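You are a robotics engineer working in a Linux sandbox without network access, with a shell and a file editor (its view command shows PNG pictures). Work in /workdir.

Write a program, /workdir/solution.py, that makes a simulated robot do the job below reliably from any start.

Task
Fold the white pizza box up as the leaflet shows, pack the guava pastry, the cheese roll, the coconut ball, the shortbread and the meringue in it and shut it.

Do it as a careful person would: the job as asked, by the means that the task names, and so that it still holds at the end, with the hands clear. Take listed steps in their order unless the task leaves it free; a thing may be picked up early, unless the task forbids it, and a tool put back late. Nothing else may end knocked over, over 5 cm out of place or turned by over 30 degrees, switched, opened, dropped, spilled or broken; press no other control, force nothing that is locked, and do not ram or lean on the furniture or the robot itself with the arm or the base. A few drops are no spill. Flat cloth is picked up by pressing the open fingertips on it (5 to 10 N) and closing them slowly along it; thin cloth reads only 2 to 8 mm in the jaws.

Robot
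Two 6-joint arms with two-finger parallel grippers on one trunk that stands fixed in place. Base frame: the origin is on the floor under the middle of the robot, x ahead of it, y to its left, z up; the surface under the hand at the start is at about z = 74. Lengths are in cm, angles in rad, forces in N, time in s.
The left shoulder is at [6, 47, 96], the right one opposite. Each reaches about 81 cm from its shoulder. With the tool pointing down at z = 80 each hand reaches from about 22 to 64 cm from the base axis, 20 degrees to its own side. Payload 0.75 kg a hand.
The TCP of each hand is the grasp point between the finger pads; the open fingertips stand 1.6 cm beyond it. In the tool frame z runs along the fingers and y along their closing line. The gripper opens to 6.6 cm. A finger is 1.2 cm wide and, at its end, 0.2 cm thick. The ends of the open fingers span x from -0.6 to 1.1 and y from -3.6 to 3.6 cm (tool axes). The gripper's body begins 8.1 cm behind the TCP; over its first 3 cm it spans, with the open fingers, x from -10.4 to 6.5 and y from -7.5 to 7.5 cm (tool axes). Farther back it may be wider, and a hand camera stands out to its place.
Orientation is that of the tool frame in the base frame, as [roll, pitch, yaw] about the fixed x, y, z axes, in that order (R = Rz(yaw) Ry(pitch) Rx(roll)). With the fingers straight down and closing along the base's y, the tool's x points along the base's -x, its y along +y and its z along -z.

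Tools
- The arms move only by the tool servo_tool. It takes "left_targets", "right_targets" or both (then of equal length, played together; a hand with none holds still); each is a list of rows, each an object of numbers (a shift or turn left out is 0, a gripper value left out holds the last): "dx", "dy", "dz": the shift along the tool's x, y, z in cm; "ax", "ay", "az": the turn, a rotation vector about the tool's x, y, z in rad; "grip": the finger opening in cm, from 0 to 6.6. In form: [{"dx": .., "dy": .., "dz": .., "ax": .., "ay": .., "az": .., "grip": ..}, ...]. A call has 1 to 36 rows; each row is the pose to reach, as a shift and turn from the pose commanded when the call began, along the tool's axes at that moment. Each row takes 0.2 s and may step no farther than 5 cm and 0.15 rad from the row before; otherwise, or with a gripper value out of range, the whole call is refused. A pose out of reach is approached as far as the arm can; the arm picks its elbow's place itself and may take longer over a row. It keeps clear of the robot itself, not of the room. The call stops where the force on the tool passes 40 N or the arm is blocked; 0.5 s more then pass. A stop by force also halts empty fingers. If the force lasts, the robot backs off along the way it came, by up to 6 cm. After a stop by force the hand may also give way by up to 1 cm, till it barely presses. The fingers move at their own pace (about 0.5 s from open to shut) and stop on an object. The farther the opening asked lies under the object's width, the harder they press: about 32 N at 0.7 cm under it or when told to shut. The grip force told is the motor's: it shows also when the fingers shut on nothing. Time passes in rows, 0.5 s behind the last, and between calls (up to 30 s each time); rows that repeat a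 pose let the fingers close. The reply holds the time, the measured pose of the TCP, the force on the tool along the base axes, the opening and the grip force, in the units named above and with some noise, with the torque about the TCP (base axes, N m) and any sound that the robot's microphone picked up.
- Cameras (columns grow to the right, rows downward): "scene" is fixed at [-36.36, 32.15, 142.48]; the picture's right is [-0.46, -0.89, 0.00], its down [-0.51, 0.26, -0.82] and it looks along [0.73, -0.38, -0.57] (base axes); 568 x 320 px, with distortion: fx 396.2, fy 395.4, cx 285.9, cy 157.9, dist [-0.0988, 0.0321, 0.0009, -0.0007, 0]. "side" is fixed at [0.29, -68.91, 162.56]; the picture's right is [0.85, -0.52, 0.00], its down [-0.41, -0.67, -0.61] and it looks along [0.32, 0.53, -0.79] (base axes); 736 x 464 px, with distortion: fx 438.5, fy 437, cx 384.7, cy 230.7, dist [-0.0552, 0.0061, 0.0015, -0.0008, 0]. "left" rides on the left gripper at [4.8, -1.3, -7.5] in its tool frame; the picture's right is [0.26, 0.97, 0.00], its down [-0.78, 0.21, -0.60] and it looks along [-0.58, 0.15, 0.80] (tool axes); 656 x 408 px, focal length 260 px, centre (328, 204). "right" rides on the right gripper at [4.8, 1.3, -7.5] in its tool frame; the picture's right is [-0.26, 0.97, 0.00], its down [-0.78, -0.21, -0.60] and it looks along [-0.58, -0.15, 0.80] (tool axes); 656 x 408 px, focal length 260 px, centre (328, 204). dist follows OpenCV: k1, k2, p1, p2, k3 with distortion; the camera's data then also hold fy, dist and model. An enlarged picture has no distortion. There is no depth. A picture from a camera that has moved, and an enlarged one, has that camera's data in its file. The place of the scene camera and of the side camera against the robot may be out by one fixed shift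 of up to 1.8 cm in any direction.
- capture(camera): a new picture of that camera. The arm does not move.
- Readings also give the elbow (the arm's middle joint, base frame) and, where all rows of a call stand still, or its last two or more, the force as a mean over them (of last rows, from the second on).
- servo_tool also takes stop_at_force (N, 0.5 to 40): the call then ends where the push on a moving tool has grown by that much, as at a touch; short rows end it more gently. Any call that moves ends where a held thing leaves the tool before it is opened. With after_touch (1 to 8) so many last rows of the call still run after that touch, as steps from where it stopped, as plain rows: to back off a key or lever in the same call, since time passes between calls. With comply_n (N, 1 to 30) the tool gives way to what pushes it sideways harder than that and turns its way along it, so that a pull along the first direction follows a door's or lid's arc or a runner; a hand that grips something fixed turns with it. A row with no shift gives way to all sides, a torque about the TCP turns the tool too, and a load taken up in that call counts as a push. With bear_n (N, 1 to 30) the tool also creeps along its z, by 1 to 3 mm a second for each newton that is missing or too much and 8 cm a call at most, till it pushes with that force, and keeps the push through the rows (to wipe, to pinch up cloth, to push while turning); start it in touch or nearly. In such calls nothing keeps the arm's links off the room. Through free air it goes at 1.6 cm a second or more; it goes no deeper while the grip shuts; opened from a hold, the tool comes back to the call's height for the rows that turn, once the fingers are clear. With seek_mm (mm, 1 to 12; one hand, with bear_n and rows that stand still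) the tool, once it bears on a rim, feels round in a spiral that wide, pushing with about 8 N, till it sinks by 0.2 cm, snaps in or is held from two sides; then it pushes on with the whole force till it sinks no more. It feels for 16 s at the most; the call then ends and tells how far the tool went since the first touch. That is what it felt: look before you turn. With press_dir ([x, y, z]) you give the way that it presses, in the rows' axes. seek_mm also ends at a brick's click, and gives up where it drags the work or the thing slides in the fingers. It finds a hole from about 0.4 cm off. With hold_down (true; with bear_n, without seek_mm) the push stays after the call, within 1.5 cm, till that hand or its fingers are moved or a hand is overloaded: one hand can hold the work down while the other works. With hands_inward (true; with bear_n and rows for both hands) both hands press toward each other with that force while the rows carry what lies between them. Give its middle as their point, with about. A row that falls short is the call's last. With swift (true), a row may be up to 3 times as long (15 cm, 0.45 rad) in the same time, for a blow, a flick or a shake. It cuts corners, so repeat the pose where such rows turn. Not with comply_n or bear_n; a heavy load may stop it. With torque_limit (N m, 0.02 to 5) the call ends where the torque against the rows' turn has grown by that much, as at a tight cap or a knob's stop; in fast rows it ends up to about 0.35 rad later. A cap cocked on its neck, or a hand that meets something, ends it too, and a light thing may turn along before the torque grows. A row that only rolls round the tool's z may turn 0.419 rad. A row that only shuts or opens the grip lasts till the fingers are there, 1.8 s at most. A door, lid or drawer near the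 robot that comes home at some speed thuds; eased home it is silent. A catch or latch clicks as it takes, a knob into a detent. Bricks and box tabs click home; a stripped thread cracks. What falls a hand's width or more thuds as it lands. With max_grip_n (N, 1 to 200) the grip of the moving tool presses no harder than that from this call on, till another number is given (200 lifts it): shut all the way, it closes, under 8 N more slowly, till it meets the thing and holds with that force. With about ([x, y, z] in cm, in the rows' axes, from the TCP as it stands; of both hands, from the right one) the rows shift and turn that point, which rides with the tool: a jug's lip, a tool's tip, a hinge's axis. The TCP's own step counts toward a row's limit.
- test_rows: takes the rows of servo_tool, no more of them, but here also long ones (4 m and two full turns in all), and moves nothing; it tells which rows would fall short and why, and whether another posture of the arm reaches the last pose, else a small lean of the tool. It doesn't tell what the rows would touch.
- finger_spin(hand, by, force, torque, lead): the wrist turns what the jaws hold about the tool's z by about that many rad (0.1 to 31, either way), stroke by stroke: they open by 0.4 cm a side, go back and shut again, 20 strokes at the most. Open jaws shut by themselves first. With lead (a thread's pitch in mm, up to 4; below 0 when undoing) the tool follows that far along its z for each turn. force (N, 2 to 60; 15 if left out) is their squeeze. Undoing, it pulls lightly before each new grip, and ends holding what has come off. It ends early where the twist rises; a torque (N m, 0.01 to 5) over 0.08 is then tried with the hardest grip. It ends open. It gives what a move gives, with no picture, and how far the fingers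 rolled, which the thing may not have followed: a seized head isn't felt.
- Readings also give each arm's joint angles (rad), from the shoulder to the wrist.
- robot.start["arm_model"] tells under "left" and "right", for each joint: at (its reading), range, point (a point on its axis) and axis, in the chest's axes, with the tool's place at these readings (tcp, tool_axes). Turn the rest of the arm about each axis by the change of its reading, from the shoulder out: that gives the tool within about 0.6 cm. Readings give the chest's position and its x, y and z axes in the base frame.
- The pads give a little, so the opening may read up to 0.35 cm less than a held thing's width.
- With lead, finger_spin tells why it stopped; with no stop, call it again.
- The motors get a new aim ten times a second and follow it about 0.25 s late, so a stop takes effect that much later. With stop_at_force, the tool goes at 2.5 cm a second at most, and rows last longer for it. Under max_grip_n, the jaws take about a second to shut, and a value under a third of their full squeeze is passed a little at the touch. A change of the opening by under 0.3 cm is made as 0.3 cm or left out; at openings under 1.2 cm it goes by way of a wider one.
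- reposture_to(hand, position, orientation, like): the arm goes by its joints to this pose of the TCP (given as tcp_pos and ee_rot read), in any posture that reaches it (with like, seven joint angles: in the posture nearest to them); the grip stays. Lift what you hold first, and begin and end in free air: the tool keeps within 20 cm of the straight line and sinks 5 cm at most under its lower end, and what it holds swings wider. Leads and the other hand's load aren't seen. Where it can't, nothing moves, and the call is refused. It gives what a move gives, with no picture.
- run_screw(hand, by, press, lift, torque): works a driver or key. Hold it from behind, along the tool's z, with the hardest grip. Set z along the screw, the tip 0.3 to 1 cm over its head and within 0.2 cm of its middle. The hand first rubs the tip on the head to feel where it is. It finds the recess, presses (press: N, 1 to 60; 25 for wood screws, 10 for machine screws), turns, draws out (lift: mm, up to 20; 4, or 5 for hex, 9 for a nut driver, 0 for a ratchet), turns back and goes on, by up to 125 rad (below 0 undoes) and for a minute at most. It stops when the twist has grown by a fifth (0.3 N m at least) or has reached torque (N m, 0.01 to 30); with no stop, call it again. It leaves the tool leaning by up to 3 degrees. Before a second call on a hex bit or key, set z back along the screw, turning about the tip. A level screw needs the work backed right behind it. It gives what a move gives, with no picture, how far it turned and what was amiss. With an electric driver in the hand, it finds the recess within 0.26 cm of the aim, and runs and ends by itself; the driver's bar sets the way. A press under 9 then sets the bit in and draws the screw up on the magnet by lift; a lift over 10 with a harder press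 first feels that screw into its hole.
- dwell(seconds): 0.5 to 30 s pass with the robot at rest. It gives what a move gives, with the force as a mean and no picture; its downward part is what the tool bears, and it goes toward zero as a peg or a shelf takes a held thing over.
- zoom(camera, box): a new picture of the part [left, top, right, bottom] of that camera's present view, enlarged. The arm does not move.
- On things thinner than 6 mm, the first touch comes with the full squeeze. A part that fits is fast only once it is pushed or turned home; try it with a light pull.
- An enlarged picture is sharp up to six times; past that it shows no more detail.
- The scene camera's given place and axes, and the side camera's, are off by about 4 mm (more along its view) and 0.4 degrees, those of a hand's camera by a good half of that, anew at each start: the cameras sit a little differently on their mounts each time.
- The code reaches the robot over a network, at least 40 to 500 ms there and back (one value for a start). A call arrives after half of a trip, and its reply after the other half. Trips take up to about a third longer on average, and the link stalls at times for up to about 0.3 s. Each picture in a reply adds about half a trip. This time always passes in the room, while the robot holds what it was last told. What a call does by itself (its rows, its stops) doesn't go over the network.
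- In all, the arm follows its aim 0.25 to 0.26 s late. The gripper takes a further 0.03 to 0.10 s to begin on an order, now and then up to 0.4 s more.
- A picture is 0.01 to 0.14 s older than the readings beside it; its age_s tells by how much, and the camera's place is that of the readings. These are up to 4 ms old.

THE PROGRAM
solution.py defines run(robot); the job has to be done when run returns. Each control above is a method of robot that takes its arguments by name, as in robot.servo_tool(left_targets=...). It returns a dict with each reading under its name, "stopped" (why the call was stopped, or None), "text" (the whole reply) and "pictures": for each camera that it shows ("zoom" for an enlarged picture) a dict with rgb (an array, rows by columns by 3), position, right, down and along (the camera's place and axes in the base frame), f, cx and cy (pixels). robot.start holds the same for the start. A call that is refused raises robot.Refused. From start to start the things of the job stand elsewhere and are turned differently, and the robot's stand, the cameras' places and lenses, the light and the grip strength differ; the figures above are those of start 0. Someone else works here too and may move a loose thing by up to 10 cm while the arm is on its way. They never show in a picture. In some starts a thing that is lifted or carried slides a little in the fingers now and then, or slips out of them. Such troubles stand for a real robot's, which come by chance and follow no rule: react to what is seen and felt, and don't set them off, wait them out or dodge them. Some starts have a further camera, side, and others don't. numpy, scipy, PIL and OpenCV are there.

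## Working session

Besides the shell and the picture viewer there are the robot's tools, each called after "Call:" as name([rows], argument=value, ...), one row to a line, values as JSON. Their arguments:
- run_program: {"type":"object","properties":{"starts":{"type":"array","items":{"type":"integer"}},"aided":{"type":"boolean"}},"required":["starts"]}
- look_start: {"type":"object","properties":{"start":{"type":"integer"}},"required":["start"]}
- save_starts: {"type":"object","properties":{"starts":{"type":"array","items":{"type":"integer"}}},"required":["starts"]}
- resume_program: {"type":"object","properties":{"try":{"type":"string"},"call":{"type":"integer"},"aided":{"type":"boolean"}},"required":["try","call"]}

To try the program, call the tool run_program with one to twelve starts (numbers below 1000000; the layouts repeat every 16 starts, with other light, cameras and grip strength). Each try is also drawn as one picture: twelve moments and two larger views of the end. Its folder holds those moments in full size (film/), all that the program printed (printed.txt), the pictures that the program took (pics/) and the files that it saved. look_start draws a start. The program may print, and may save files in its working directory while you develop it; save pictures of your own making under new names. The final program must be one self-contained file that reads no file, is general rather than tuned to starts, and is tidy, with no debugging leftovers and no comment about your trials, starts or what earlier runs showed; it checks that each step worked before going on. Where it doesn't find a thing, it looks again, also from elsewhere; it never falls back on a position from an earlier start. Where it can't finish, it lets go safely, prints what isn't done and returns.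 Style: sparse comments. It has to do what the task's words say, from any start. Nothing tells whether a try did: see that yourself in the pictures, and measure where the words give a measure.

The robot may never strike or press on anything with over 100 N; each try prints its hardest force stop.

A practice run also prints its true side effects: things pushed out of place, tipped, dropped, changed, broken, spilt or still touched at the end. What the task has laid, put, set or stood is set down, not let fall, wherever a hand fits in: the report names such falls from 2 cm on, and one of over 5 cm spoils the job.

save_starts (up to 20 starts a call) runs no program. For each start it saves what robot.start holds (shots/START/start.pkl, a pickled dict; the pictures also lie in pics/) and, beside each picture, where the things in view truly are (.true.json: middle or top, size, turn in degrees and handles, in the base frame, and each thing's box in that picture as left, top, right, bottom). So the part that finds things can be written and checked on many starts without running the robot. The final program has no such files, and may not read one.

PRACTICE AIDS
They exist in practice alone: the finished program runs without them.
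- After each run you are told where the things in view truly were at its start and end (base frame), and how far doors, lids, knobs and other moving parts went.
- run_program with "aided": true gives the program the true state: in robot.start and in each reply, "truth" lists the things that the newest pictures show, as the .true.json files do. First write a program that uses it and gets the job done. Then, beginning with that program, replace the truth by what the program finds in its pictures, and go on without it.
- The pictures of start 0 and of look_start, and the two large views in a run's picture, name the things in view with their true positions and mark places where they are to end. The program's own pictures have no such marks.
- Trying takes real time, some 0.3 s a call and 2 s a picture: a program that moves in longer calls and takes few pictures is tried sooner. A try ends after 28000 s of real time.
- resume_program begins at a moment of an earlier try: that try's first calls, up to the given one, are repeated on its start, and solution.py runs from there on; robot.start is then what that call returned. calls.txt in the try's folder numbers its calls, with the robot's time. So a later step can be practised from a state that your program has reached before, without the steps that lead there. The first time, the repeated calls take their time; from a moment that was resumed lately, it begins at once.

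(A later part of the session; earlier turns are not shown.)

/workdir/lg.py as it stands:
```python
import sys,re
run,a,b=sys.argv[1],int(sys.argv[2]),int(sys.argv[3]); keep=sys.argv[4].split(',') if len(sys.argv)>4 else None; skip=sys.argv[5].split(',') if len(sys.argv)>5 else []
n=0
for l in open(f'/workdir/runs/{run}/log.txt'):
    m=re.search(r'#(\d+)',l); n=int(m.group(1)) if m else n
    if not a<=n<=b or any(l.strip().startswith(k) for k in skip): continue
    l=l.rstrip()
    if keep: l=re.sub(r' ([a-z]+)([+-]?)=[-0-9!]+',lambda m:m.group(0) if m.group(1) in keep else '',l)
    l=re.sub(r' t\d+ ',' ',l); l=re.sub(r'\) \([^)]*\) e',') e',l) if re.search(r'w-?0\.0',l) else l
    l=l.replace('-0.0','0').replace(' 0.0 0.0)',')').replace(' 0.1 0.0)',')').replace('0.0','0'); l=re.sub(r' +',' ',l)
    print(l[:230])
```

View /workdir/runs/063_start109/film.png

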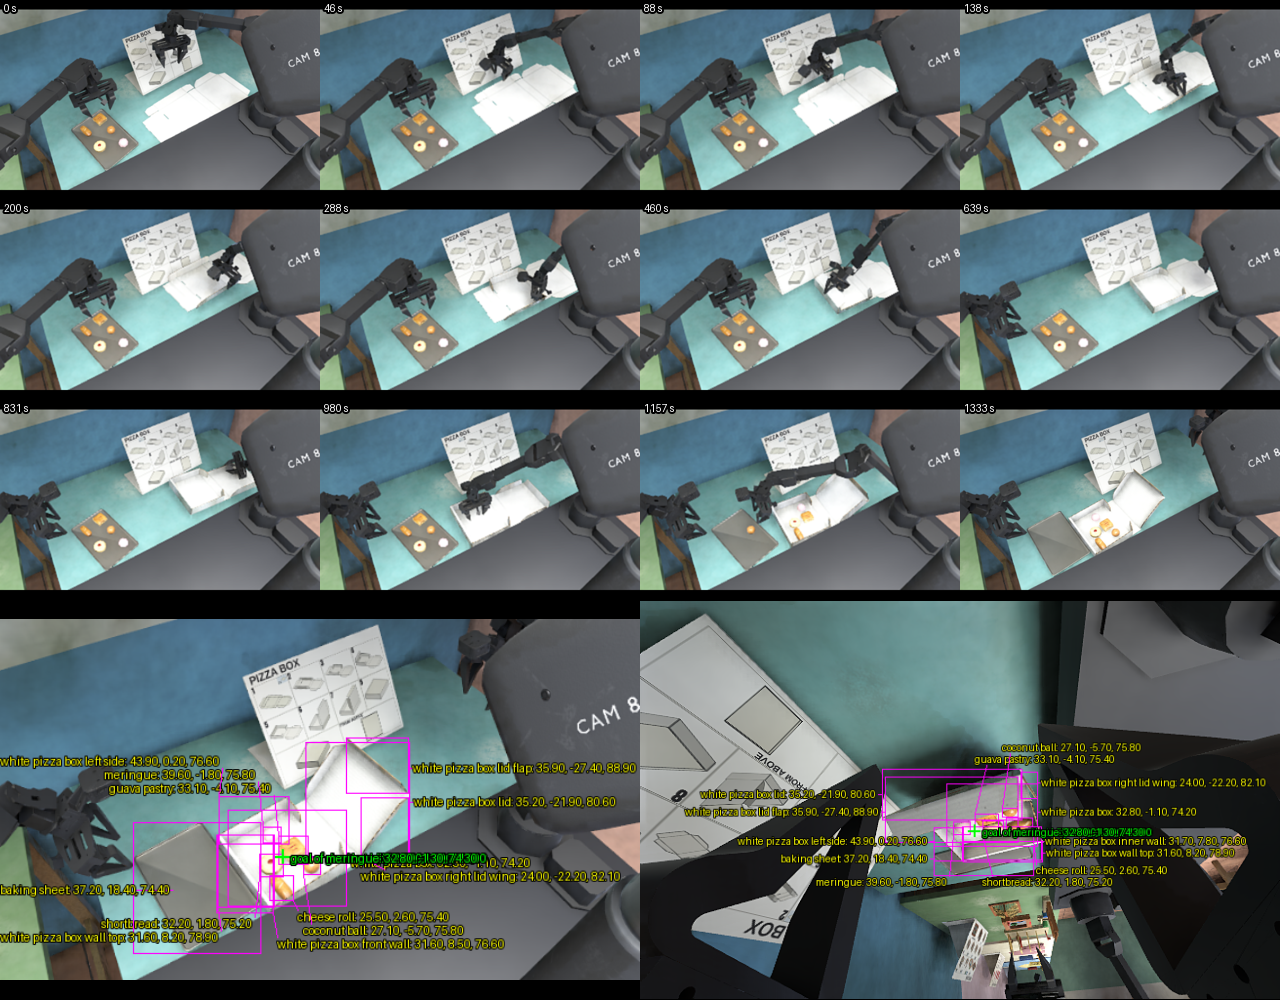

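```bash
cd /workdir; python3 lg.py 063_start109 335 390 back,lid,flap,bear,wing,side | cut -c1-210; echo; python3 lg.py 063_start109 473 500 back,lid,flap,bear,wing | cut -c1-210
```

```text
tilt #335 r (0 -31.5 0.4) (0 -34.5 3.3) e(0 0.1 -0.1) F(4 -8 20) w4.16/7 box(38.4 -35.2 -5.0) flap=57 wing+=94 wing-=93 bear+=64 bear-=62 side+=89
up #336 r (0 -31.5 10.4) (0 -38.1 10.4) e(0 0.1 0.1) F(-1 1 -4) w6.60/0 box(38.5 -34.6 -5.0) flap=27 wing+=94 wing-=93 bear+=64 bear-=62 side+=89
 ok r #338 n64 s0.98 u1 at(38.7 -34.0 -4.2) off(0.2 0.6 0.8) flap=26
close #339 r (-1.7 -30.2 0.3) (-1.7 -36.3 0.2) e(-0.2 -0.2 0) F(3 -8 11) w6.08/8 box(38.5 -34.6 -5.0) flap=28 wing-=93 wing+=94 bear-=62 bear+=64 side-=89
tilt #340 r (-1.6 -30.1 0.4) (-1.7 -32.4 2.5) e(-0.1 0.4 -0.5) F(-1 -3 19) w3.13/0 box(38.5 -34.6 -5.0) flap=114 wing-=93 wing+=94 bear-=62 bear+=64 side-=89
up #341 r (-1.5 -30.2 10.2) (-1.5 -36.6 10.2) e(0 0.1 -0.1) F(-1 1 -4) w6.37/0 box(38.5 -34.5 -5.0) flap=57 wing-=93 wing+=94 bear-=62 bear+=64 side-=89
 ok r #345 n592 s0.93 u2 at(38.6 -34.1 -4.1) off(0.1 0.4 0.9) flap=59 bear-=63
sweep 3.6 137 #346 r (0.2 -29.1 0.3) (0.2 -30.6 2.1) e(0.2 0.1 -0.2) F(-1 -4 17) w2.34/0 box(38.5 -34.4 -5.0) flap=139 wing+=94 wing-=93 bear+=64 bear-=62 side+=89
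up #347 r (0.1 -29.3 10.2) (0.1 -35.9 10.2) e(0.1 0 -0.1) F(-1 1 -4) w6.60/0 box(38.4 -34.1 -5.0) flap=74 wing+=94 wing-=93 bear+=64 bear-=62 side+=89
 ok r #351 n563 s0.93 u5 at(38.5 -33.7 -3.8) off(0.1 0.4 1.2) flap=76
 ok r #353 n95 s0.90 u1 at(38.6 -33.6 -3.8) off(0.2 0.5 1.2)
ear #354 r (4.8 -7.6 0.2) (8.8 -5.5 0.6) e(0.2 -0.6 -0.1) F(-5 -2 23) w4.52/0 box(38.6 -34.9 -4.0) bear+=172 side+=89 bear-=62 side-=89
 ok r #357 n129 s0.91 u0 at(39.1 -33.9 -3.6) off(0.1 0.4 1.4) bear+=92 wing+=96
 ok r #359 n218 s0.91 u3 at(39.1 -33.7 -3.9) off(0.1 0.6 1.1) wing+=94 bear-=62 wing-=91
ear #360 r (-5.1 -7.8 0.2) (-7.5 -9.9 0.6) e(0) F(1 0 6) w3.22/0 box(38.4 -35.0 -5.0) bear-=112 side-=89 bear+=90 wing-=93 side+=89 stopped in row 14 (right hand): the force on the tool passed its limit at 40 N
 ok r #363 n243 s0.88 u3 at(39.7 -33.3 -3.1) off(-0.1 0.6 0.9) bear-=63
 ok r #365 n226 s0.91 u0 at(39.8 -33.4 -3.2) off(0 0.5 0.8)
ear #366 r (-5.3 -7.9 0.2) (-7.7 -10 0.6) e(0) F(-0 -0 7) w3.19/0 box(39.0 -34.8 -4.0) bear-=114 side-=89 bear+=90 wing-=93 stopped in row 14 (right hand): the force on the tool passed its limit at 40 N (the re
 ok r #369 n242 s0.91 u2 at(40.4 -33.2 -3.3) off(-0.1 0.6 0.7) bear-=64
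DONE creasing the wings and the flap #369 r (-4.6 -6.9 6.5) (-9.5 -11.2 7.4) e(0.1) F(0 -1 -4) w6.60/0 box(40.5 -33.8 -4.0) bear-=64 side-=89 bear+=90 wing-=93
 ok r #371 n65 s0.98 u0 at(40.6 -33.2 -3.5) off(0.1 0.6 0.5)
dragged #373 r (3.1 2.7 6.3) (3.0 -3.9 6.4) e(0.1 -0.6 -0.5) F(1 -1 -4) w6.60/0 box(32.5 -10.8 -2.0) side+=89 bear+=90 side-=89
 NO r #374 n59 s0.54 u1 at(32.3 -9.6 -0.7) off(-0.2 1.2 1.3)
 ok r #374 n56 s0.95 u1 at(32.3 -10.2 -0.8) off(-0.2 0.6 1.2)
 ok r #376 n88 s0.96 u0 at(32.3 -10.3 -0.9) off(-0.2 0.5 1.1) flap=74
anchor (-90, 12, 90) #379 l (-4.5 -1.1 0.3) e(0.5 -0.1 -0.1) F(6 -12 21) w00/25 box(32.5 -10.8 -2.0) side-=89 flap=73 bear-=64 wing+=93
pinched #380 r (5.2 -32.7 1.5) (5.2 -32.9 1.5) e(0.2 0 -0.1) F(2 -0 3) w0.18/33 box(32.5 -10.8 -2.0) flap=90 side-=89 wing+=93 bear-=64
lifted #381 r (5.0 -8.5 22.7) (5.0 -8.7 22.8) e(0 -0.4 -1.5) F(-9 -18 -18) w0.18/33 box(32.4 -10.8 -2.0 1.3 7.0) flap=30 side-=88 bear-=65 back=10 wing+=93
raised #384 r (5.1 -21.5 15.0) (5.1 -26.2 19.6) e(0.1 0.3 0.1) F(-0 -1 -2) w6.59/0 box(32.2 -10.8 -3.0) side-=89 flap=72 wing+=93 lid=34
 ok r #387 n316 s0.96 u3 at(32.1 -10.3 -2.4) off(-0.1 0.5 0.6) back=15!-0 lid=10!34 flap=81!72 bear-=62
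DONE raising the lid #387 r (-2.1 -2.7 26.6) (-1.9 -9.3 26.7) e(-0.4 0 -0.3) F(5 6 2) w6.59/0 box(32.2 -10.8 -3.0) bear-=64 wing-=93 bear+=90 side-=89 lid=34 flap=72 wing+=93
 ok l #390 n354 s0.81 u1 at(32.0 -10.3 -2.2) off(-0.2 0.5 0.8) lid=12 flap=80!72

 ok r #473 n382 s0.93 u1 at(31.9 -10.4 -1.6) off(-0.3 0.4 1.4) lid=38 wing-=100!93
 spot r #473 sho* (32.1 -7.5 0) m03 e(0.1 0) | coc* (26.0 -14.3 0) m06 e(0.2 0) | che* (25.6 -6.1 87) m09 e(0 0) | gua* (32.1 -14.1 0) m03 e(0.3 0.1) | mer* (38.3 -14.6 0) m06 e(0.2 0.1)
DONE packing the pastries #473 r (-5.3 -1.5 18.7) (0.2 -5.1 18.7) e(-0.2 -0.2 -0.1) F(5 5 -0) w6.60/0 box(32.2 -10.8 -3.0) bear-=64 bear+=90 wing-=93
 ok r #475 n346 s0.94 u10 at(32.1 -10.4 -2.2) off(-0.1 0.4 0.8) back=-0 lid=35 flap=74 wing-=99!93
 ok l #477 n447 s0.70 u1 at(32.0 -10.3 -1.7) off(-0.2 0.5 1.3) lid=33 wing-=99!93
anchor (-90, 43, 90) #479 l (0.5 9.2 5.5) (-1.2 9.2 5.5) e(0.2 0.1 0.1) F(-0 2 20) w1.66/4 box(32.2 -10.8 -3.0) bear+=90 bear-=64
behind #480 r (1.2 -35.6 4.9) e(1.4 -0.7 0) F(-3 1 3) w00/0 box(32.2 -10.8 -3.0) flap=72 lid=34
over #482 r (3.1 -9.8 9.5) (2.8 -13.2 3.9) e(0) F(1 -0 3) w6.55/0 box(33.4 -8.6 3.0) lid=102 back=4 wing+=99 bear-=64 bear+=110 stopped in row 10 (left hand): the force on the tool passed its limit at 40 N (the
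wings #483 r (0.3 -6.5 9.0) (0.1 -10.4 3.7) e(0.2 -0.4 -0.1) F(-1 -3 -4) w6.54/0 box(33.0 -4.2 8.0) lid=97 back=6 bear-=63 wing-=74
wings #484 r (0.3 -6.1 8.5) (0.1 -10.5 3.7) e(0.2 -0.5 -0.2) F(-1 -4 -5) w6.54/0 box(32.9 -3.6 9.0) lid=97 back=6 bear-=63 wing-=74
wings #485 r (0.3 -5.7 7.9) (0.2 -10.4 3.8) e(0.3 -0.4 -0.1) F(-0 -3 -5) w6.23/0 box(32.8 -3.1 9.0) lid=97 back=6 bear-=63 wing-=74
wings #486 r (0.3 -5.4 7.4) (0.1 -10.5 3.7) e(0.2 -0.5 -0.1) F(-1 -4 -4) w6.23/0 box(32.7 -2.7 9.0) lid=97 back=6 bear-=63 wing-=74
tucked #487 l (-0.8 7.5 10.3) e(-0.3 -0.1 0.3) F(-3 5 2) w00/24 box(32.7 -2.7 9.0) lid=97 back=6 bear-=63 wing-=74 flap=71
lowered #488 r (0.3 -4.9 5.6) (0.1 -10.5 3.8) e(0.2 -0.5 -0.1) F(-3 -8 3) w5.90/0 box(32.7 -1.8 8.0) lid=100 bear-=63 wing-=74
pressed #491 r (-0.4 -5.2 3.8) (-0.6 -11.0 2.8) e(-0.5 -1.0 -1.2) F(-3 -5 1) w5.92/0 box(32.7 -1.5 7.0) lid=99 back=5 bear-=63 wing-=74 bear+=107
shut #493 r (-0.2 -12.3 22.8) (-0.2 -18.7 21.3) e(-0.2 -0.3 -0.5) F(-1 0 -4) w6.51/0 box(32.8 -1.1 7.0) flap=71 wing-=74
 NO r #496 n84 s0.29 u2 at(33.2 -10.8 -2.0) off(0.4 -9.7 -9.0) back=88!-0 lid=92!45 flap=88!71 wing+=87!94 wing-=89!74
 NO r #496 n136 s0.54 u7 at(33.8 -10.9 1.5) off(1.0 -9.8 -5.5) back=54!-0 lid=48!45 flap=3!71 wing+=86!94 wing-=83!74
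 NO r #496 n99 s0.36 u3 at(33.8 -10.4 13.4) off(1.0 -9.3 6.4) back=84!-0 lid=90!45 flap=88!71 wing+=87!94 wing-=89!74
 NO r #498 n216 s0.58 u3 at(60.6 -29.1 10.8) off(27.8 -28.0 3.8) back=66 lid=40!45 flap=71 wing+=88!94 wing-=88!74
 NO r #500 n182 s0.43 u6 at(49.9 -20.5 14.4) off(17.1 -19.4 7.4) back=54!-0 lid=51!45 flap=64!71 wing+=88!94 wing-=87!74
```

```bash
cd /workdir; python3 lg.py 063_start96 335 356 back,lid,flap,bear,wing | cut -c1-200; echo;  python3 lg.py 063_start96 443 590 back,lid,flap,wing | cut -c1-200
```

```text
 ok r #335 n219 s0.84 u1 at(41.5 -25.6 -5.6) off(-0.6 -0.3 -0.6) bear-=88!91
DONE creasing the wings and the flap #335 r (-4.2 -6.9 7.4) (-7.9 -12.4 8.0) e(0.2 0.1 0.1) F(2 2 -4) w6.59/0 box(42.1 -25.3 -5.0) bear-=91 bear+=91 wing-=93
 ok r #337 n139 s0.89 u0 at(41.6 -25.7 -5.5) off(-0.5 -0.4 -0.5) bear-=88!91
carried box #340 r (7.7 -3.3 7.1) (14.3 -3.3 7.0) e(-0.1 -0.3 -0.8) F(-1 -0 -4) w6.59/0 box(32.7 -9.6 0) bear+=91 bear-=91 wing+=95
 ok r #341 n132 s0.88 u0 at(32.3 -9.9 -0.4) off(-0.4 -0.3 -0.4) bear-=88!91
 ok r #343 n86 s0.89 u0 at(32.3 -10 -0.3) off(-0.4 -0.4 -0.3) flap=74!70
anchor (-90, 12, 90) #346 l (-4.6 -0.7 0.4) e(0.4 0.3 -0.1) F(-2 8 23) w00/24 box(32.7 -9.6 0) bear-=91 flap=70 wing+=95
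pinched #347 r (5.2 -32.7 1.8) (5.2 -32.9 1.8) e(0) F(-4 2 0) w0.19/33 box(32.7 -9.7 0) flap=89 bear-=91 wing+=95 stopped in row 8 (left hand): the force on the tool passed its limit at 40 N (the read
lifted #348 r (5.2 -8.7 24.2) (5.2 -8.8 24.3) e(0.2 -0.5 0) F(-7 -15 -4) w0.18/33 box(32.7 -7.0 1.0) flap=50 bear-=91 back=73 wing+=95 lid=11
raised #351 r (4.6 -22.0 15.0) (4.6 -26.8 19.5) e(-0.4 -0.3 0.1) F(0 -1 -3) w6.59/0 box(32.1 -9.2 1.0) flap=71 wing+=95
 ok r #354 n316 s0.95 u6 at(31.7 -9.3 0.1) off(-0.4 -0.1 -0.9) back=22!25 lid=4!-0 flap=72 bear+=91 bear-=87!91
DONE raising the lid #354 r (-1.8 -3.4 27.2) (-1.8 -10 27.2) e(-0.3 0 0.2) F(5 6 2) w6.59/0 box(32.1 -9.2 1.0) bear-=91 wing-=93 bear+=91 back=25 wing+=95

 ok r #443 n265 s0.69 u1 at(31.7 -9.6 0.3) off(-0.4 -0.4 -0.7) back=-3!25
 spot r #443 coc* (37.1 -12.9 0) m06 e(0.1 -0.1) | gua* (26.1 -12.4 75) m05 e(0.1 0.1) | mer* (37.0 -6.9 0) m09 e(0 -0.1)
DONE packing the pastries #443 r (-5.0 -1.6 18.0) (0.4 -5.3 18.1) e(-0.1 -0.2 -0.7) F(-4 -6 -2) w6.59/0 box(32.1 -9.2 1.0) back=25
 ok r #445 n311 s0.87 u0 at(31.8 -9.6 0.3) off(-0.3 -0.4 -0.7) back=1!25 lid=35!-1 flap=63 wing+=81!95 wing-=91
 ok l #447 n461 s0.82 u8 at(31.8 -9.9 0.4) off(-0.3 -0.7 -0.6) lid=30
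anchor (-90, 43, 90) #449 l (-0.3 8.9 5.3) e(0.2 -0.2 0) F(3 -5 15) w00/0 box(32.1 -9.0 1.0)
behind #450 r (0.5 -34.9 5.1) e(0.5 -0.3 0.1) F(-4 0 3) w00/26 box(32.1 -9.0 1.0) flap=71
over #452 r (1.0 -7.0 9.3) (1.0 -10.6 3.9) e(1.0 -0.8 0) F(-0 -5 -4) w6.50/0 box(32.1 -8.8 1.0 0.2 1.0) back=91 lid=25
wings #453 r (1.0 -6.5 9.1) (1.0 -10.5 3.9) e(1.0 -0.7 0.1) F(-0 -6 -4) w6.51/0 box(32.1 -8.8 1.0 0.2 1.0) back=91 lid=31
wings #454 r (1.0 -6.0 8.7) (1.0 -10.5 3.9) e(1.0 -0.7 0.1) F(-0 -6 -4) w6.51/0 box(32.0 -8.8 1.0 0.2 1.0) back=91 lid=39
wings #455 r (1.0 -5.6 8.1) (1.0 -10.5 3.8) e(1.0 -0.7 0) F(-1 -5 -2) w6.51/0 box(32.0 -8.8 1.0 0.1 1.0) back=91 lid=48 flap=70
wings #456 r (1.1 -5.1 7.5) (1.0 -10.2 3.9) e(1.0 -0.5 0) F(-1 -5 -2) w6.18/0 box(32.0 -8.7 1.0) back=91 flap=70 lid=56
tucked #457 l (-0.3 7.9 9.8) e(0.2 0.3 -0.3) F(-3 8 2) w00/0 box(32.0 -8.1 1.0) flap=84 back=91 lid=51
lowered #458 r (1.0 -4.1 6.8) (1.0 -9.7 4.9) e(1.0 0 1.0) F(-7 -11 18) w5.90/0 box(32.0 -8.0 1.0) flap=92 back=91 lid=65
lowered #459 r (1.1 -4.0 6.7) (1.0 -9.6 4.8) e(1.0 0.1 1.0) F(-5 -7 15) w5.95/0 box(32.1 -7.9 1.0) flap=105 back=91 lid=66
lowered #460 r (1.1 -3.9 6.6) (1.0 -9.5 4.7) e(1.0 0.2 0.9) F(-4 -6 14) w5.95/2 box(32.1 -7.8 1.0) flap=110 back=91 lid=68
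lowered #461 r (0.7 -4.6 7.7) (0.7 -9.8 4.4) e(0.7 -0.1 0.5) F(2 1 1) w6.24/0 box(31.9 -7.8 1.0) back=88 flap=71 lid=55
 ok r #469 n201 s0.70 u0 at(31.6 -10.3 0.3) off(-0.3 -2.7 -0.7) back=88!48 lid=103!36 flap=-4!71 wing+=87!95 wing-=82!93
seen #469 r (-5.7 3.3 26.5) (-5.7 -3.2 26.6) e(0.1 -0.3 -0.4) F(-4 -7 -3) w6.59/0 box(31.9 -7.6 1.0) flap=71 wing-=93 lid=36 wing+=95 back=48
 NO l #471 n170 s0.39 u4 at(31.7 -9.2 0.7) off(-0.2 -1.6 -0.3) lid=80!36 flap=-4!71 wing+=88 wing-=81!93
 NO l #471 n168 s0.39 u4 at(31.7 -9.2 0.7) off(-0.2 -1.6 -0.3) lid=80!36 flap=-4!71 wing+=88 wing-=81!93
 NO l #471 n45 s0.39 u3 at(41.1 -48.8 18.1) off(9.2 -41.2 17.1) lid=104!36 flap=-4!71 wing+=87 wing-=82!93
anchor (-90, 43, 90) #473 l (-1.3 9.2 4.3) e(-0.8 0.1 -1.1) F(1 1 14) w00/6 box(32.3 -7.7 0) flap=71
behind #474 r (0.8 -35.1 4.9) e(0.8 -0.2 -0.1) F(-3 1 4) w00/26 box(32.3 -7.7 0) back=48
over #476 r (0.4 -6.6 9.4) (0.5 -10.2 3.9) e(0.4 -0.2 0.1) F(-1 -1 -5) w6.54/0 box(32.3 -7.7 0) back=74 lid=43
wings #477 r (0.5 -6.3 9.2) (0.6 -10.2 4.0) e(0.5 -0.2 0.2) F(-2 -3 -3) w6.54/1 box(32.3 -7.7 0) back=74 lid=46
wings #478 r (0.6 -5.8 8.9) (0.7 -10.2 4.1) e(0.6 -0.2 0.2) F(-1 -1 -3) w6.54/0 box(32.3 -7.7 0) back=76 lid=50
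wings #479 r (0.6 -5.2 8.4) (0.6 -10.1 4.1) e(0.6 0 0.3) F(-0 -1 -3) w6.54/0 box(32.3 -7.7 0) back=80 lid=53
wings #480 r (0.6 -4.9 7.8) (0.6 -10 4.2) e(0.6 0 0.3) F(-1 -1 -2) w6.27/1 box(32.3 -7.7 0) back=83 lid=56
tucked #481 l (-0.5 7.5 9.8) e(0 -0.1 -0.2) F(-3 5 2) w00/6 box(32.3 -7.6 0) back=83 flap=71 lid=55
lowered #482 r (0.7 -3.9 7.1) (0.7 -9.5 5.1) e(0.7 0.4 1.3) F(-9 -9 20) w6.00/1 box(32.3 -7.6 0) back=91 flap=85 lid=58
lowered #483 r (0.7 -3.9 7.1) (0.8 -9.6 5.2) e(0.7 0.4 1.4) F(-9 -11 22) w5.98/0 box(32.4 -7.6 0) back=91 flap=82 lid=57
lowered #484 r (0.9 -3.9 7.2) (0.9 -9.5 5.2) e(0.9 0.4 1.4) F(-9 -10 20) w6.00/0 box(32.4 -7.6 1.0) back=91 flap=82 lid=57
lowered #485 r (0.5 -4.8 7.8) (0.6 -10.1 4.5) e(0.5 -0.1 0.6) F(1 1 2) w6.27/0 box(32.4 -7.5 0) back=85 flap=60 lid=51
 ok r #493 n192 s0.73 u1 at(31.9 -10.1 -0.4) off(-0.4 -2.7 -0.4) back=89!49 lid=101!36 flap=80!60 wing+=87!95 wing-=86!93
seen #493 r (-6.4 2.8 26.3) (-6.4 -3.8 26.3) e(-0.1 -0.3 -0.7) F(-4 -7 -3) w6.59/0 box(32.3 -7.4 0) flap=60 wing-=93 lid=36 wing+=95 back=49
pressed #495 r (-0.2 -0.1 3.7) e(-0.2 -0.7 -1.4) F(1 1 1) w00/25 box(32.5 -7.4 1.0) back=34
shut #497 r (0.1 -4.4 25.6) (0.2 -10.1 22.3) e(0.1 0.1 0.5) F(-0 -0 -4) w6.59/0 box(32.5 -7.4 1.0) flap=71 lid=33 wing+=95 wing-=93 back=34
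 ok r #499 n319 s0.70 u1 at(32.2 -9.2 0.3) off(-0.3 -1.8 -0.7) back=39 lid=36 flap=70 wing+=93 wing-=86!93
seen #499 r (-6.5 2.4 26.9) (-6.5 -4.2 27.0) e(-0.2 0 0) F(-4 -6 -3) w6.59/0 box(32.5 -7.4 1.0) flap=71 wing-=93 lid=33 wing+=95
 ok l #501 n455 s0.82 u17 at(32.6 -8.1 0.3) off(0.1 -0.7 -0.7) back=34 lid=34
anchor (-90, 43, 90) #503 l (-0.6 9.0 5.6) e(-0.1 -0.1 0.2) F(-1 1 19) w00/8 box(32.5 -7.4 1.0) flap=71
behind #504 r (0.6 -36.4 5.0) e(1.0 -0.5 0.1) F(-3 2 3) w00/26 box(32.5 -7.4 1.0)
over #506 r (0.3 -7.6 9.6) (0.3 -11.2 4.1) e(0.7 -0.2 0.2) F(-1 -1 -4) w6.54/0 box(32.3 -6.9 0) back=75 lid=43
wings #507 r (0.3 -7.3 9.4) (0.4 -11.3 4.2) e(0.8 -0.3 0.4) F(-2 -2 -4) w6.54/0 box(32.3 -6.9 0) back=76 lid=46
wings #508 r (0.3 -6.8 9.1) (0.4 -11.2 4.3) e(0.8 -0.2 0.5) F(-0 -1 -3) w6.54/0 box(32.3 -6.9 0) back=77 lid=51
wings #509 r (0.4 -6.4 8.7) (0.4 -11.3 4.3) e(0.8 -0.3 0.5) F(0 -3 -3) w6.54/0 box(32.3 -6.9 0) back=79 lid=53
wings #510 r (0.3 -6.1 8.0) (0.3 -11.2 4.4) e(0.7 -0.2 0.5) F(-1 -2 -2) w6.26/1 box(32.3 -6.9 0) back=83 lid=56 flap=71
tucked #511 l (-0.6 7.9 9.7) e(-0.1 0.2 -0.3) F(-3 5 2) w00/7 box(32.4 -6.4 0) back=81 flap=71 lid=54
lowered #512 r (0.3 -5.0 6.9) (0.3 -10.7 4.9) e(0.8 0.3 1.1) F(-5 -5 13) w6.02/1 box(32.4 -6.4 0) back=90 flap=67 lid=60
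lowered #513 r (0.3 -5.3 6.8) (0.3 -10.9 4.9) e(0.7 0.1 1.0) F(-6 -8 14) w5.98/1 box(32.4 -6.3 0) back=91 flap=61 lid=58
pressed #516 r (0.2 -5.3 5.2) (0.1 -11.0 4.0) e(0.6 0 0.1) F(0 -0 15) w5.78/2 box(32.4 -6.3 0) back=87 flap=43 lid=88
shut #518 r (-0.5 -13.2 23.6) (-0.5 -19.5 22.1) e(-0.1 -0.2 0.3) F(-0 1 -4) w6.53/0 box(32.3 -5.9 1.0) flap=55 lid=48 wing+=95 wing-=93
 ok r #521 n311 s0.74 u7 at(32.0 -7.6 -0.1) off(-0.3 -1.7 -1.1) back=51 lid=53!48 flap=51!55 wing+=88!95 wing-=89!93
seen #521 r (-5.1 2.5 26.6) (-5.0 -4.1 26.6) e(0.3 -0.2 -0.4) F(-3 -8 -4) w6.53/0 box(32.3 -5.9 1.0) flap=55 wing-=93 lid=48 wing+=95 back=51
 ok l #523 n431 s0.81 u6 at(31.9 -6.6 0.2) off(-0.4 -0.7 -0.8) lid=52!48 wing+=91 wing-=89!93
anchor (-90, 43, 90) #525 l (-1.0 8.9 5.1) e(-0.5 -0.2 -0.3) F(0 1 19) w00/12 box(32.6 -5.5 0) flap=55 wing-=93
behind #526 r (0.3 -36.0 5.2) e(0.4 -0.1 0.2) F(-3 1 3) w00/26 box(32.6 -5.5 0) back=50
over #528 r (0.5 -7.7 9.6) (0.5 -11.2 4.1) e(0.5 -0.2 0.3) F(-1 -2 -4) w6.54/0 box(32.6 -5.5 0) back=68 lid=54
wings #529 r (0.5 -7.2 9.4) (0.6 -11.2 4.2) e(0.5 -0.1 0.4) F(-1 -2 -4) w6.54/0 box(32.6 -5.5 0) back=69 lid=57
wings #530 r (0.6 -6.6 9.3) (0.6 -11.1 4.4) e(0.6 0 0.6) F(-4 -3 1) w6.58/1 box(32.6 -5.5 0) back=72 lid=58
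wings #531 r (0.7 -6.1 8.9) (0.7 -10.8 4.7) e(0.7 0.2 0.8) F(-3 -2 1) w6.30/0 box(32.6 -5.5 0) back=77 lid=58
 ok r #537 n435 s0.91 u5 at(32.2 -5.7 -0.2) off(-0.4 -0.2 -0.2) back=54 lid=46 flap=55 wing+=89!92 wing-=83!91
seen #537 r (-6.5 2.1 26.8) (-6.5 -4.5 26.8) e(-0.3 -0.3 -0.2) F(-3 -7 -4) w6.59/0 box(32.6 -5.5 0) flap=56 wing-=91 lid=48 wing+=92
TROUBLE shutting the lid: Unfinished('the lid does not stay shut') #537 r (-6.5 2.1 26.8) (-6.5 -4.5 26.8) e(-0.3 -0.3 -0.2) F(-3 -7 -4) w6.59/0 box(32.6 -5.5 0) flap=56 wing-=91 lid=48 wing+=92
 NO r #541 n121 s0.43 u1 at(62.0 -21.8 -3.1) off(29.4 -16.3 -3.1) wing+=89!92 wing-=83!91
 NO r #543 n121 s0.38 u3 at(59.3 -8.1 -1.5) off(26.7 -2.6 -1.5) wing+=89!92 wing-=83!91
 NO r #545 n24 s0.72 u3 at(31.2 -3.1 14.9) off(-1.4 2.4 14.9) wing+=89!92 wing-=83!91
 NO r #547 n33 s0.41 u3 at(27.7 -6.8 31.7) off(-4.9 -1.3 31.7) wing+=89!92 wing-=83!91
 NO r #549 n176 s0.44 u2 at(57.8 -13.7 37.3) off(25.2 -8.2 37.3) wing+=88!92 wing-=83!91
TROUBLE shutting the lid: Unfinished('the box is not to be seen') #549 r (-6.3 -5.9 28.8) (-6.2 -12.5 28.8) e(-0.1 0.1 -0.2) F(-3 -6 -3) w6.59/0 box(32.6 -5.5 0) flap=56 wing-=91 lid=48 wing+=92 back=
 NO r #553 n126 s0.43 u1 at(61.9 -21.8 -3.1) off(29.3 -16.3 -3.1) wing+=89!92 wing-=83!91
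 NO r #555 n74 s0.41 u1 at(60.3 -7.6 -23.2) off(27.7 -2.1 -23.2) back=97!52 lid=101!48 wing+=89!92 wing-=83!91
 NO r #557 n32 s0.78 u1 at(29.6 -6.6 10.4) off(-3.0 -1.1 10.4) wing+=89!92 wing-=83!91
 NO r #559 n35 s0.44 u2 at(28.0 -6.7 27.4) off(-4.6 -1.2 27.4) wing+=89!92 wing-=83!91
 ok r #561 n312 s0.84 u3 at(32.0 -6.1 -0.5) off(-0.6 -0.6 -0.5) wing+=88!92 wing-=83!91
 ok r #563 n164 s0.94 u1 at(32.3 -5.8 -0.3) off(-0.3 -0.3 -0.3) back=53 wing+=88!92 wing-=83!91
 ok l #565 n475 s0.82 u4 at(32.6 -6.2 0) off(0 -0.7 0) wing+=92 wing-=83!91
anchor (-90, 43, 90) #567 l (-1.2 8.8 5.2) e(-0.7 -0.3 -0.2) F(-0 1 19) w00/0 box(32.8 -5.1 0) flap=56 lid=48
behind #568 r (0.5 -34.7 5.0) e(1.1 -0.3 0) F(-3 2 4) w00/24 box(32.8 -5.1 0) back=51
over #570 r (0 -6.4 8.7) (-0.1 -10 3.3) e(0.4 -0.5 -0.6) F(-1 -2 -4) w6.46/0 box(32.8 -5.1 0) back=77 lid=56
wings #571 r (0.1 -6.0 8.5) (0 -9.9 3.4) e(0.5 -0.4 -0.5) F(-3 -2 -3) w6.46/0 box(32.8 -5.1 0) back=78 lid=59
wings #572 r (0.1 -5.5 8.2) (0 -9.9 3.5) e(0.4 -0.4 -0.4) F(-2 -1 -3) w6.48/1 box(32.8 -5.1 0) back=81 lid=61 flap=56
wings #573 r (0 -5.0 7.8) (0 -9.9 3.5) e(0.4 -0.3 -0.3) F(1 -2 -3) w6.48/0 box(32.8 -5.1 0) back=83 lid=65 flap=56
wings #574 r (0.1 -4.7 7.2) (0 -10 3.5) e(0.4 -0.4 -0.3) F(-0 -1 -2) w6.50/0 box(32.8 -5.1 0) back=84 flap=56 lid=70
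tucked #575 l (-0.5 8.1 9.5) e(0 0.5 -0.5) F(-4 7 3) w00/0 box(32.8 -5.2 0) flap=105 back=84 lid=70
lowered #576 r (0.1 -4.1 5.9) (0.1 -9.8 4.1) e(0.5 -0.3 0.2) F(-3 -6 5) w5.89/0 box(32.8 -5.3 0) flap=116 back=86 lid=84
pressed #579 r (-0.1 -4.2 4.7) (-0.2 -10 3.6) e(0.3 -0.4 -0.3) F(-4 -6 14) w5.90/1 box(32.7 -5.3 0) back=88 lid=94 flap=85
shut #581 r (-0.6 -11.6 22.9) (-0.7 -17.9 21.5) e(-0.3 -0.1 -0.3) F(0 -0 -4) w6.48/0 box(32.7 -5.3 0) flap=86 lid=94 wing-=91
 ok r #584 n166 s0.87 u7 at(32.4 -6.9 -0.7) off(-0.3 -1.6 -0.7) back=102!89 lid=79!94 flap=80 wing+=87 wing-=87!91
seen #584 r (-6.1 3.8 26.9) (-6.0 -2.7 26.9) e(-0.3 -0.1 -0.1) F(-3 -9 -4) w6.48/0 box(32.7 -5.3 0) lid=94 wing-=91 back=89
DONE shutting the lid #584 r (-6.1 3.8 26.9) (-6.0 -2.7 26.9) e(-0.3 -0.1 -0.1) F(-3 -9 -4) w6.48/0 box(32.7 -5.3 0) lid=94 wing-=91 back=89
LEFT []
end 22:41:50 3070 cpu 108
```

```bash
cd /workdir; python3 lg.py 063_start102 338 537 none "ok r,ok l" | cut -c1-200 | sed -e 's/ box([^)]*)//' ; sed -n '360p;366p' runs/063_start109/calls.txt | cut -c1-400; grep "ear #36[06]" runs/063_start109/log.txt | cut -c150-600
```

```text
DONE raising the lid #338 r (-1.9 -2.6 26.9) (-2.0 -9.2 26.9) e(-0.1 0.1 -0.1) F(4 6 3) w6.60/0
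 spot l #343 sho (47.5 8.9 0) m0.12 e(0.3 -0.1) | gua (59.9 0.8 3) m0.13 e(0.7 -0.3) | che (58.2 9.5 96) m0.11 e(0.2 0) | coc (50.8 0.7 0) m05 e(0.2 -0.1)
 spot l #345 sho (47.4 9.0 0) m0.11 e(0.2 0) | gua (59.7 0.9 6) m0.12 e(0.5 -0.2) | che (58.2 9.5 96) m09 e(0.2 0) | coc (50.7 0.7 0) m04 e(0.1 -0.1)
 spot l #347 gua (59.9 0.7 3) m0.16 e(0.7 -0.4) | coc (50.9 0.5 0) m05 e(0.3 -0.3) | sho (47.5 8.9 0) m0.15 e(0.3 -0.1) | che (58.3 9.4 96) m0.12 e(0.3 -0.1) | mer (42.1 0.5 0) m0.17 e(0.2 0.2)
plan cheese roll ('left', 25) 366 270 [ 33.4 -12.2] #347 r (-6.9 -32.3 28.2) (-0.3 -32.2 28.3) e(-0.2 0 0.2) F(0 0 0) w6.60/0
 spot l #349 che (58.1 9.4 96) m09 e(0.1 -0.1) | gua (59.7 0.9 6) m0.16 e(0.5 -0.2)
 spot l #351 che (58.0 9.4 96) m0.11 e(0 -0.1)
taken #355 l (24.6 26.4 0.8) (24.8 24.2 0.8) e(-0.1 0.1 -0.2) F(12 -10 0) w2.28/0
 spot l #358 che (58.2 9.5 96) m0.18 e(0.4 -0.2) | coc (50.8 0.6 0) m03 e(0.2 -0.2)
plan guava pastry ('left', 43) 296 300 [ 32. -19.2] #358 r (-6.9 -32.3 28.1) (-0.3 -32.2 28.2) e(0 0 0) F(-0 1 -0) w6.60/0
 spot l #360 gua (59.6 0.6 12) m0.13 e(0.4 -0.5)
 spot l #362
 spot l #364
 spot l #366 che (58.0 9.6 96) m0.20 e(0.2 -0.1) | coc (50.7 0.6 0) m03 e(0.1 -0.2) | gua (59.7 0.8 6) m09 e(0.5 -0.3)
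plan guava pastry ('left', 43) 296 300 [ 32. -19.2] #366 r (-6.9 -32.3 28.1) (-0.3 -32.2 28.2) e(0 0 0) F(-0 -0 -1) w6.60/0
 spot l #368 gua (59.5 0.7 3) m0.18 e(0.3 -0.4)
 spot l #370
 spot l #372 gua (59.6 0.7 12) m0.15 e(0.4 -0.3)
taken #375 l (28.3 17.2 1.3) (24.7 15.0 1.3) e(0.2 -0.1 0.1) F(-1 2 2) w4.16/3
carried #377 l (0.4 -2.7 7.9) (-3.3 -4.7 7.8) e(-0.2 0.1 -0.5) F(-4 13 2) w4.16/3
down #380 l (0.5 -2.7 1.1) (-3.1 -4.8 1.1) e(-0.1 0 -0.1) F(-3 13 4) w4.16/2
 spot l #383
plan coconut ball ('left', 18) 290 255 [ 27.7 -12.1] #383 r (-6.8 -32.5 28.1) (-0.2 -32.4 28.2) e(0 0 0) F(0 1 1) w6.60/0
 spot l #385 coc (50.8 0.6 0) m02 e(0.2 -0.3) | che (58.1 9.6 96) m0.22 e(0.3 -0.2)
 spot l #387 coc (50.7 0.6 0) m03 e(0.1 -0.3) | che (57.8 9.5 96) m0.24 e(0.1 -0.3)
taken #390 l (19.3 16.5 1.1) (15.8 15.2 1.1) e(0.2 -0.2 0.1) F(5 -4 2) w3.75/2
carried #392 l (-4.0 2.9 8.0) (-7.6 3.9 8.0) e(-0.2 0 -0.2) F(-6 14 0) w3.75/2
down #395 l (-4.0 2.9 0.9) (-7.7 3.9 0.9) e(-0.2 0 -0.1) F(-1 2 4) w3.75/2
 spot l #398 coc* (27.6 -11.7 0) m06 e(0.1 -0.4)
plan cheese roll ('left', 25) 366 270 [ 34.7 -11.8] #398 r (-6.8 -32.8 28.1) (-0.2 -32.7 28.2) e(0 0 0) F(-0 1 -0) w6.60/0
 spot l #400 che (57.9 9.6 96) m0.21 e(0.2 -0.6)
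 spot l #402 che (57.9 9.6 96) m0.23 e(0.2 -0.6)
taken #405 l (24.8 25.8 1.0) (25.0 23.7 1.0) e(0 -0.1 -0.1) F(-4 2 1) w2.16/1
carried #406 l (24.6 25.9 8.1) (24.8 23.7 8.1) e(-0.2 -0.1 -0.1) F(-0 -0 -5) w2.16/1
 spot l #408 che (57.9 9.6 96) m0.19 e(0.4 -0.5)
plan shortbread ('left', 25) 270 270 [ 34.7 -11.8] #408 r (-6.8 -32.8 28.1) (-0.2 -32.7 28.2) e(0 0 0) F(-0 0 0) w6.60/0
 spot l #410 sho (47.4 8.9 0) m06 e(0.3 -0.5) | che (57.8 9.6 96) m0.16 e(0.3 -0.5)
 spot l #412 sho (47.4 8.9 0) m05 e(0.3 -0.5) | che (57.7 9.8 93) m0.19 e(0.2 -0.4)
taken #415 l (16.8 23.8 1.1) (11.7 23.8 1.0) e(0.2 -0.2 0) F(-1 2 2) w5.08/4
carried #417 l (3.8 3.5 7.9) (-1.2 3.5 7.8) e(-0.1 0.2 -0.4) F(-6 12 -0) w5.08/4
down #420 l (3.8 3.1 1.1) (-1.2 3.1 1.1) e(-0.1 -0.2 0.1) F(-3 5 2) w5.08/4
 spot l #423 gua* (32.3 -19.9 30) m06 e(0 0.1)
plan cheese roll ('left', 43) 363 255 [ 26.4 -18.5] #423 r (-6.9 -32.3 28.1) (-0.3 -32.3 28.2) e(0 0 0) F(-0 0 -0) w6.60/0
 spot l #425 che (57.5 9.5 96) m0.19 e(-0.1 -0.1)
 spot l #427
 spot l #429
 spot l #431 che (57.9 9.6 96) m0.19 e(0.3 -0.1)
plan meringue ('right', 10) 350 330 [ 39.7 -20. ] #431 r (-6.9 -32.3 28.1) (-0.3 -32.3 28.2) e(0 0 0) F(1 -0 1) w6.60/0
 spot r #434 sho* (34.8 -12.3 0) m0.16 e(0.1 0) | mer (42.0 0.3 0) m0.11 e(0.1 0)
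 spot r #436 mer (42.1 0.4 0) m0.13 e(0.2 0)
taken #439 r (9.3 18.2 0.9) (8.6 14.3 0.8) e(0.2 0.2 -0.1) F(1 4 3) w3.98/4
carried #441 r (7.5 -2.5 8.3) (5.4 -6.0 8.2) e(0.1 0 0.1) F(6 5 -2) w3.98/6
 NO r #442 n28 s0.93 u0 at(33.5 -15.7 -0.1) off(0.6 -0.3 -0.1)
down #445 r (7.4 -2.6 1.1) (5.4 -6.0 1.0) e(0 0 0.1) F(1 1 2) w3.98/5
 spot r #448 mer* (39.5 -19.9 0) m05 e(-0.1 0)
plan cheese roll ('left', 18) 366 225 [42.1 0.4] #448 r (7.8 -1.6 10.9) (4.5 -7.3 11.0) e(-0.2 -0.1 -0.2) F(-1 -1 -4) w6.58/0
 spot l #451 che (57.8 9.6 96) m0.21 e(0.2 -0.2)
 spot l #453 che (57.7 9.6 96) m0.22 e(0.1 -0.2)
taken #456 l (24.2 26.2 0.7) (24.4 24.2 0.7) e(-0.1 -0.1 -0.3) F(-11 10 1) w2.07/2
carried #458 l (9.5 15.4 8.0) (8.0 16.9 8.0) e(0.2 0.2 -0.2) F(-7 8 1) w2.07/2
down #460 l (9.3 15.3 0.8) (7.8 16.7 0.8) e(0 0.1 -0.2) F(-5 5 2) w2.07/2
 spot l #463
 spot l #465
 spot l #467
 spot l #469
 spot l #471 che (42.0 0.3 135) m0.10 e(0 -0.2)
plan cheese roll ('right', 10) 415 45 [ 40.6 -14.2] #471 r (-6.6 -32.2 28.4) (0 -32.1 28.6) e(0 0.3 0.5) F(1 0 0) w6.58/0
 spot r #474 che (41.9 0.4 135) m0.21 e(0 -0.1)
 spot r #476 che (41.9 0.3 135) m0.22 e(-0.1 -0.2)
taken #479 r (7.6 16.9 1.0) (9.4 15.7 1.0) e(0.2 0.2 0) F(-1 -3 1) w2.19/1
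 spot l #483 coc* (27.7 -11.7 0) m08 e(-0.1 -0.1) | che (42.0 0.3 144) m0.16 e(0 -0.2)
plan cheese roll ('right', 10) 414 45 [ 40.6 -14.2] #483 r (-6.6 -32.2 28.2) (0 -32.1 28.3) e(0 0.3 0.3) F(-0 1 -3) w6.60/0
 spot r #486 che (41.9 0.3 144) m0.20 e(0 -0.2)
 spot r #488 che (42.0 0.4 144) m0.20 e(0 -0.1)
taken #491 r (7.6 17.0 1.0) (9.4 15.7 1.0) e(0.2 0.2 0) F(-1 -2 2) w2.21/1
carried #492 r (7.2 16.4 6.6) (9.0 15.1 6.6) e(-0.2 -0.3 -1.6) F(-1 -1 -4) w2.21/1
 spot l #495 coc* (27.7 -11.7 0) m08 e(-0.1 -0.1) | che (40.9 0.5 141) m0.17 e(0 -0.2)
plan cheese roll ('right', 10) 411 45 [ 40.6 -14.2] #495 r (-6.5 -32.1 28.2) (0.1 -32.0 28.3) e(0.1 0.4 0.2) F(1 0 -2) w6.60/0
 spot r #498 che (40.8 0.6 141) m0.20 e(0 -0.2)
 spot r #500 che (40.8 0.5 141) m0.21 e(-0.1 -0.2)
taken #503 r (6.4 17.0 0.9) (8.1 15.6 0.9) e(0.1 0.1 0) F(-3 -4 2) w2.23/0
 spot l #507 coc* (27.7 -11.7 0) m08 e(-0.1 -0.1) | che (40.9 0.5 141) m0.17 e(0.1 -0.2)
plan cheese roll ('right', 10) 411 45 [ 40.6 -14.2] #507 r (-6.6 -32.1 27.8) (0 -32.1 27.8) e(0 0.3 -0.2) F(0 1 -4) w6.60/0
 spot r #510 che (40.9 0.6 141) m0.21 e(0 -0.1)
 spot r #512 che (40.8 0.5 141) m0.21 e(0 -0.2)
taken #515 r (6.4 17.0 0.9) (8.0 15.7 0.9) e(0 0.1 -0.1) F(-1 -2 2) w2.07/2
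carried #516 r (5.8 16.5 6.4) (7.7 15.0 6.4) e(-0.5 -0.5 -1.7) F(-0 -1 -4) w2.37/0
 spot l #519 coc* (27.7 -11.7 0) m07 e(0 -0.1) | che (40.4 -0.1 141) m0.16 e(0 -0.2)
plan cheese roll ('right', 10) 421 45 [ 40.6 -14.2] #519 r (-6.7 -32.1 27.9) (-0.1 -32.1 27.9) e(-0.1 0.3 -0.1) F(2 1 -3) w6.60/0
 spot r #522 che (40.3 0 141) m0.19 e(0 -0.2)
 spot r #524 che (40.3 -0.1 141) m0.21 e(0 -0.2)
taken #527 r (5.9 16.3 1.0) (7.7 15.3 1.0) e(0.1 0.2 0.1) F(-2 -4 2) w2.07/2
carried #529 r (6.4 1.8 7.3) (7.9 0.4 7.4) e(0.1 -0.4 -0.8) F(7 5 -2) w2.07/2
down #532 r (6.4 2.0 1.1) (7.9 0.5 1.1) e(0.1 -0.2 0.2) F(-0 -0 2) w2.07/2
 spot r #535 che* (40.5 -14.5 135) m0.26 e(0 0)
 spot r #537 sho* (34.8 -12.3 0) m03 e(0.1 0) | coc* (27.7 -11.8 0) m04 e(0.1 0) | gua* (32.4 -19.9 30) m04 e(0.1 0.1) | che* (40.4 -14.6 135) m0.23 e(0 0) | mer* (39.5 -19.9 0) m09 e(-0.1 0)
DONE packing the pastries #537 r (-5.4 -0.4 18.6) (-0.5 -4.7 18.6) e(-0.3 0.2 -0.1) F(6 6 -1) w6.58/0
360 958.3 s servo_tool
366 966.8 s servo_tool
```

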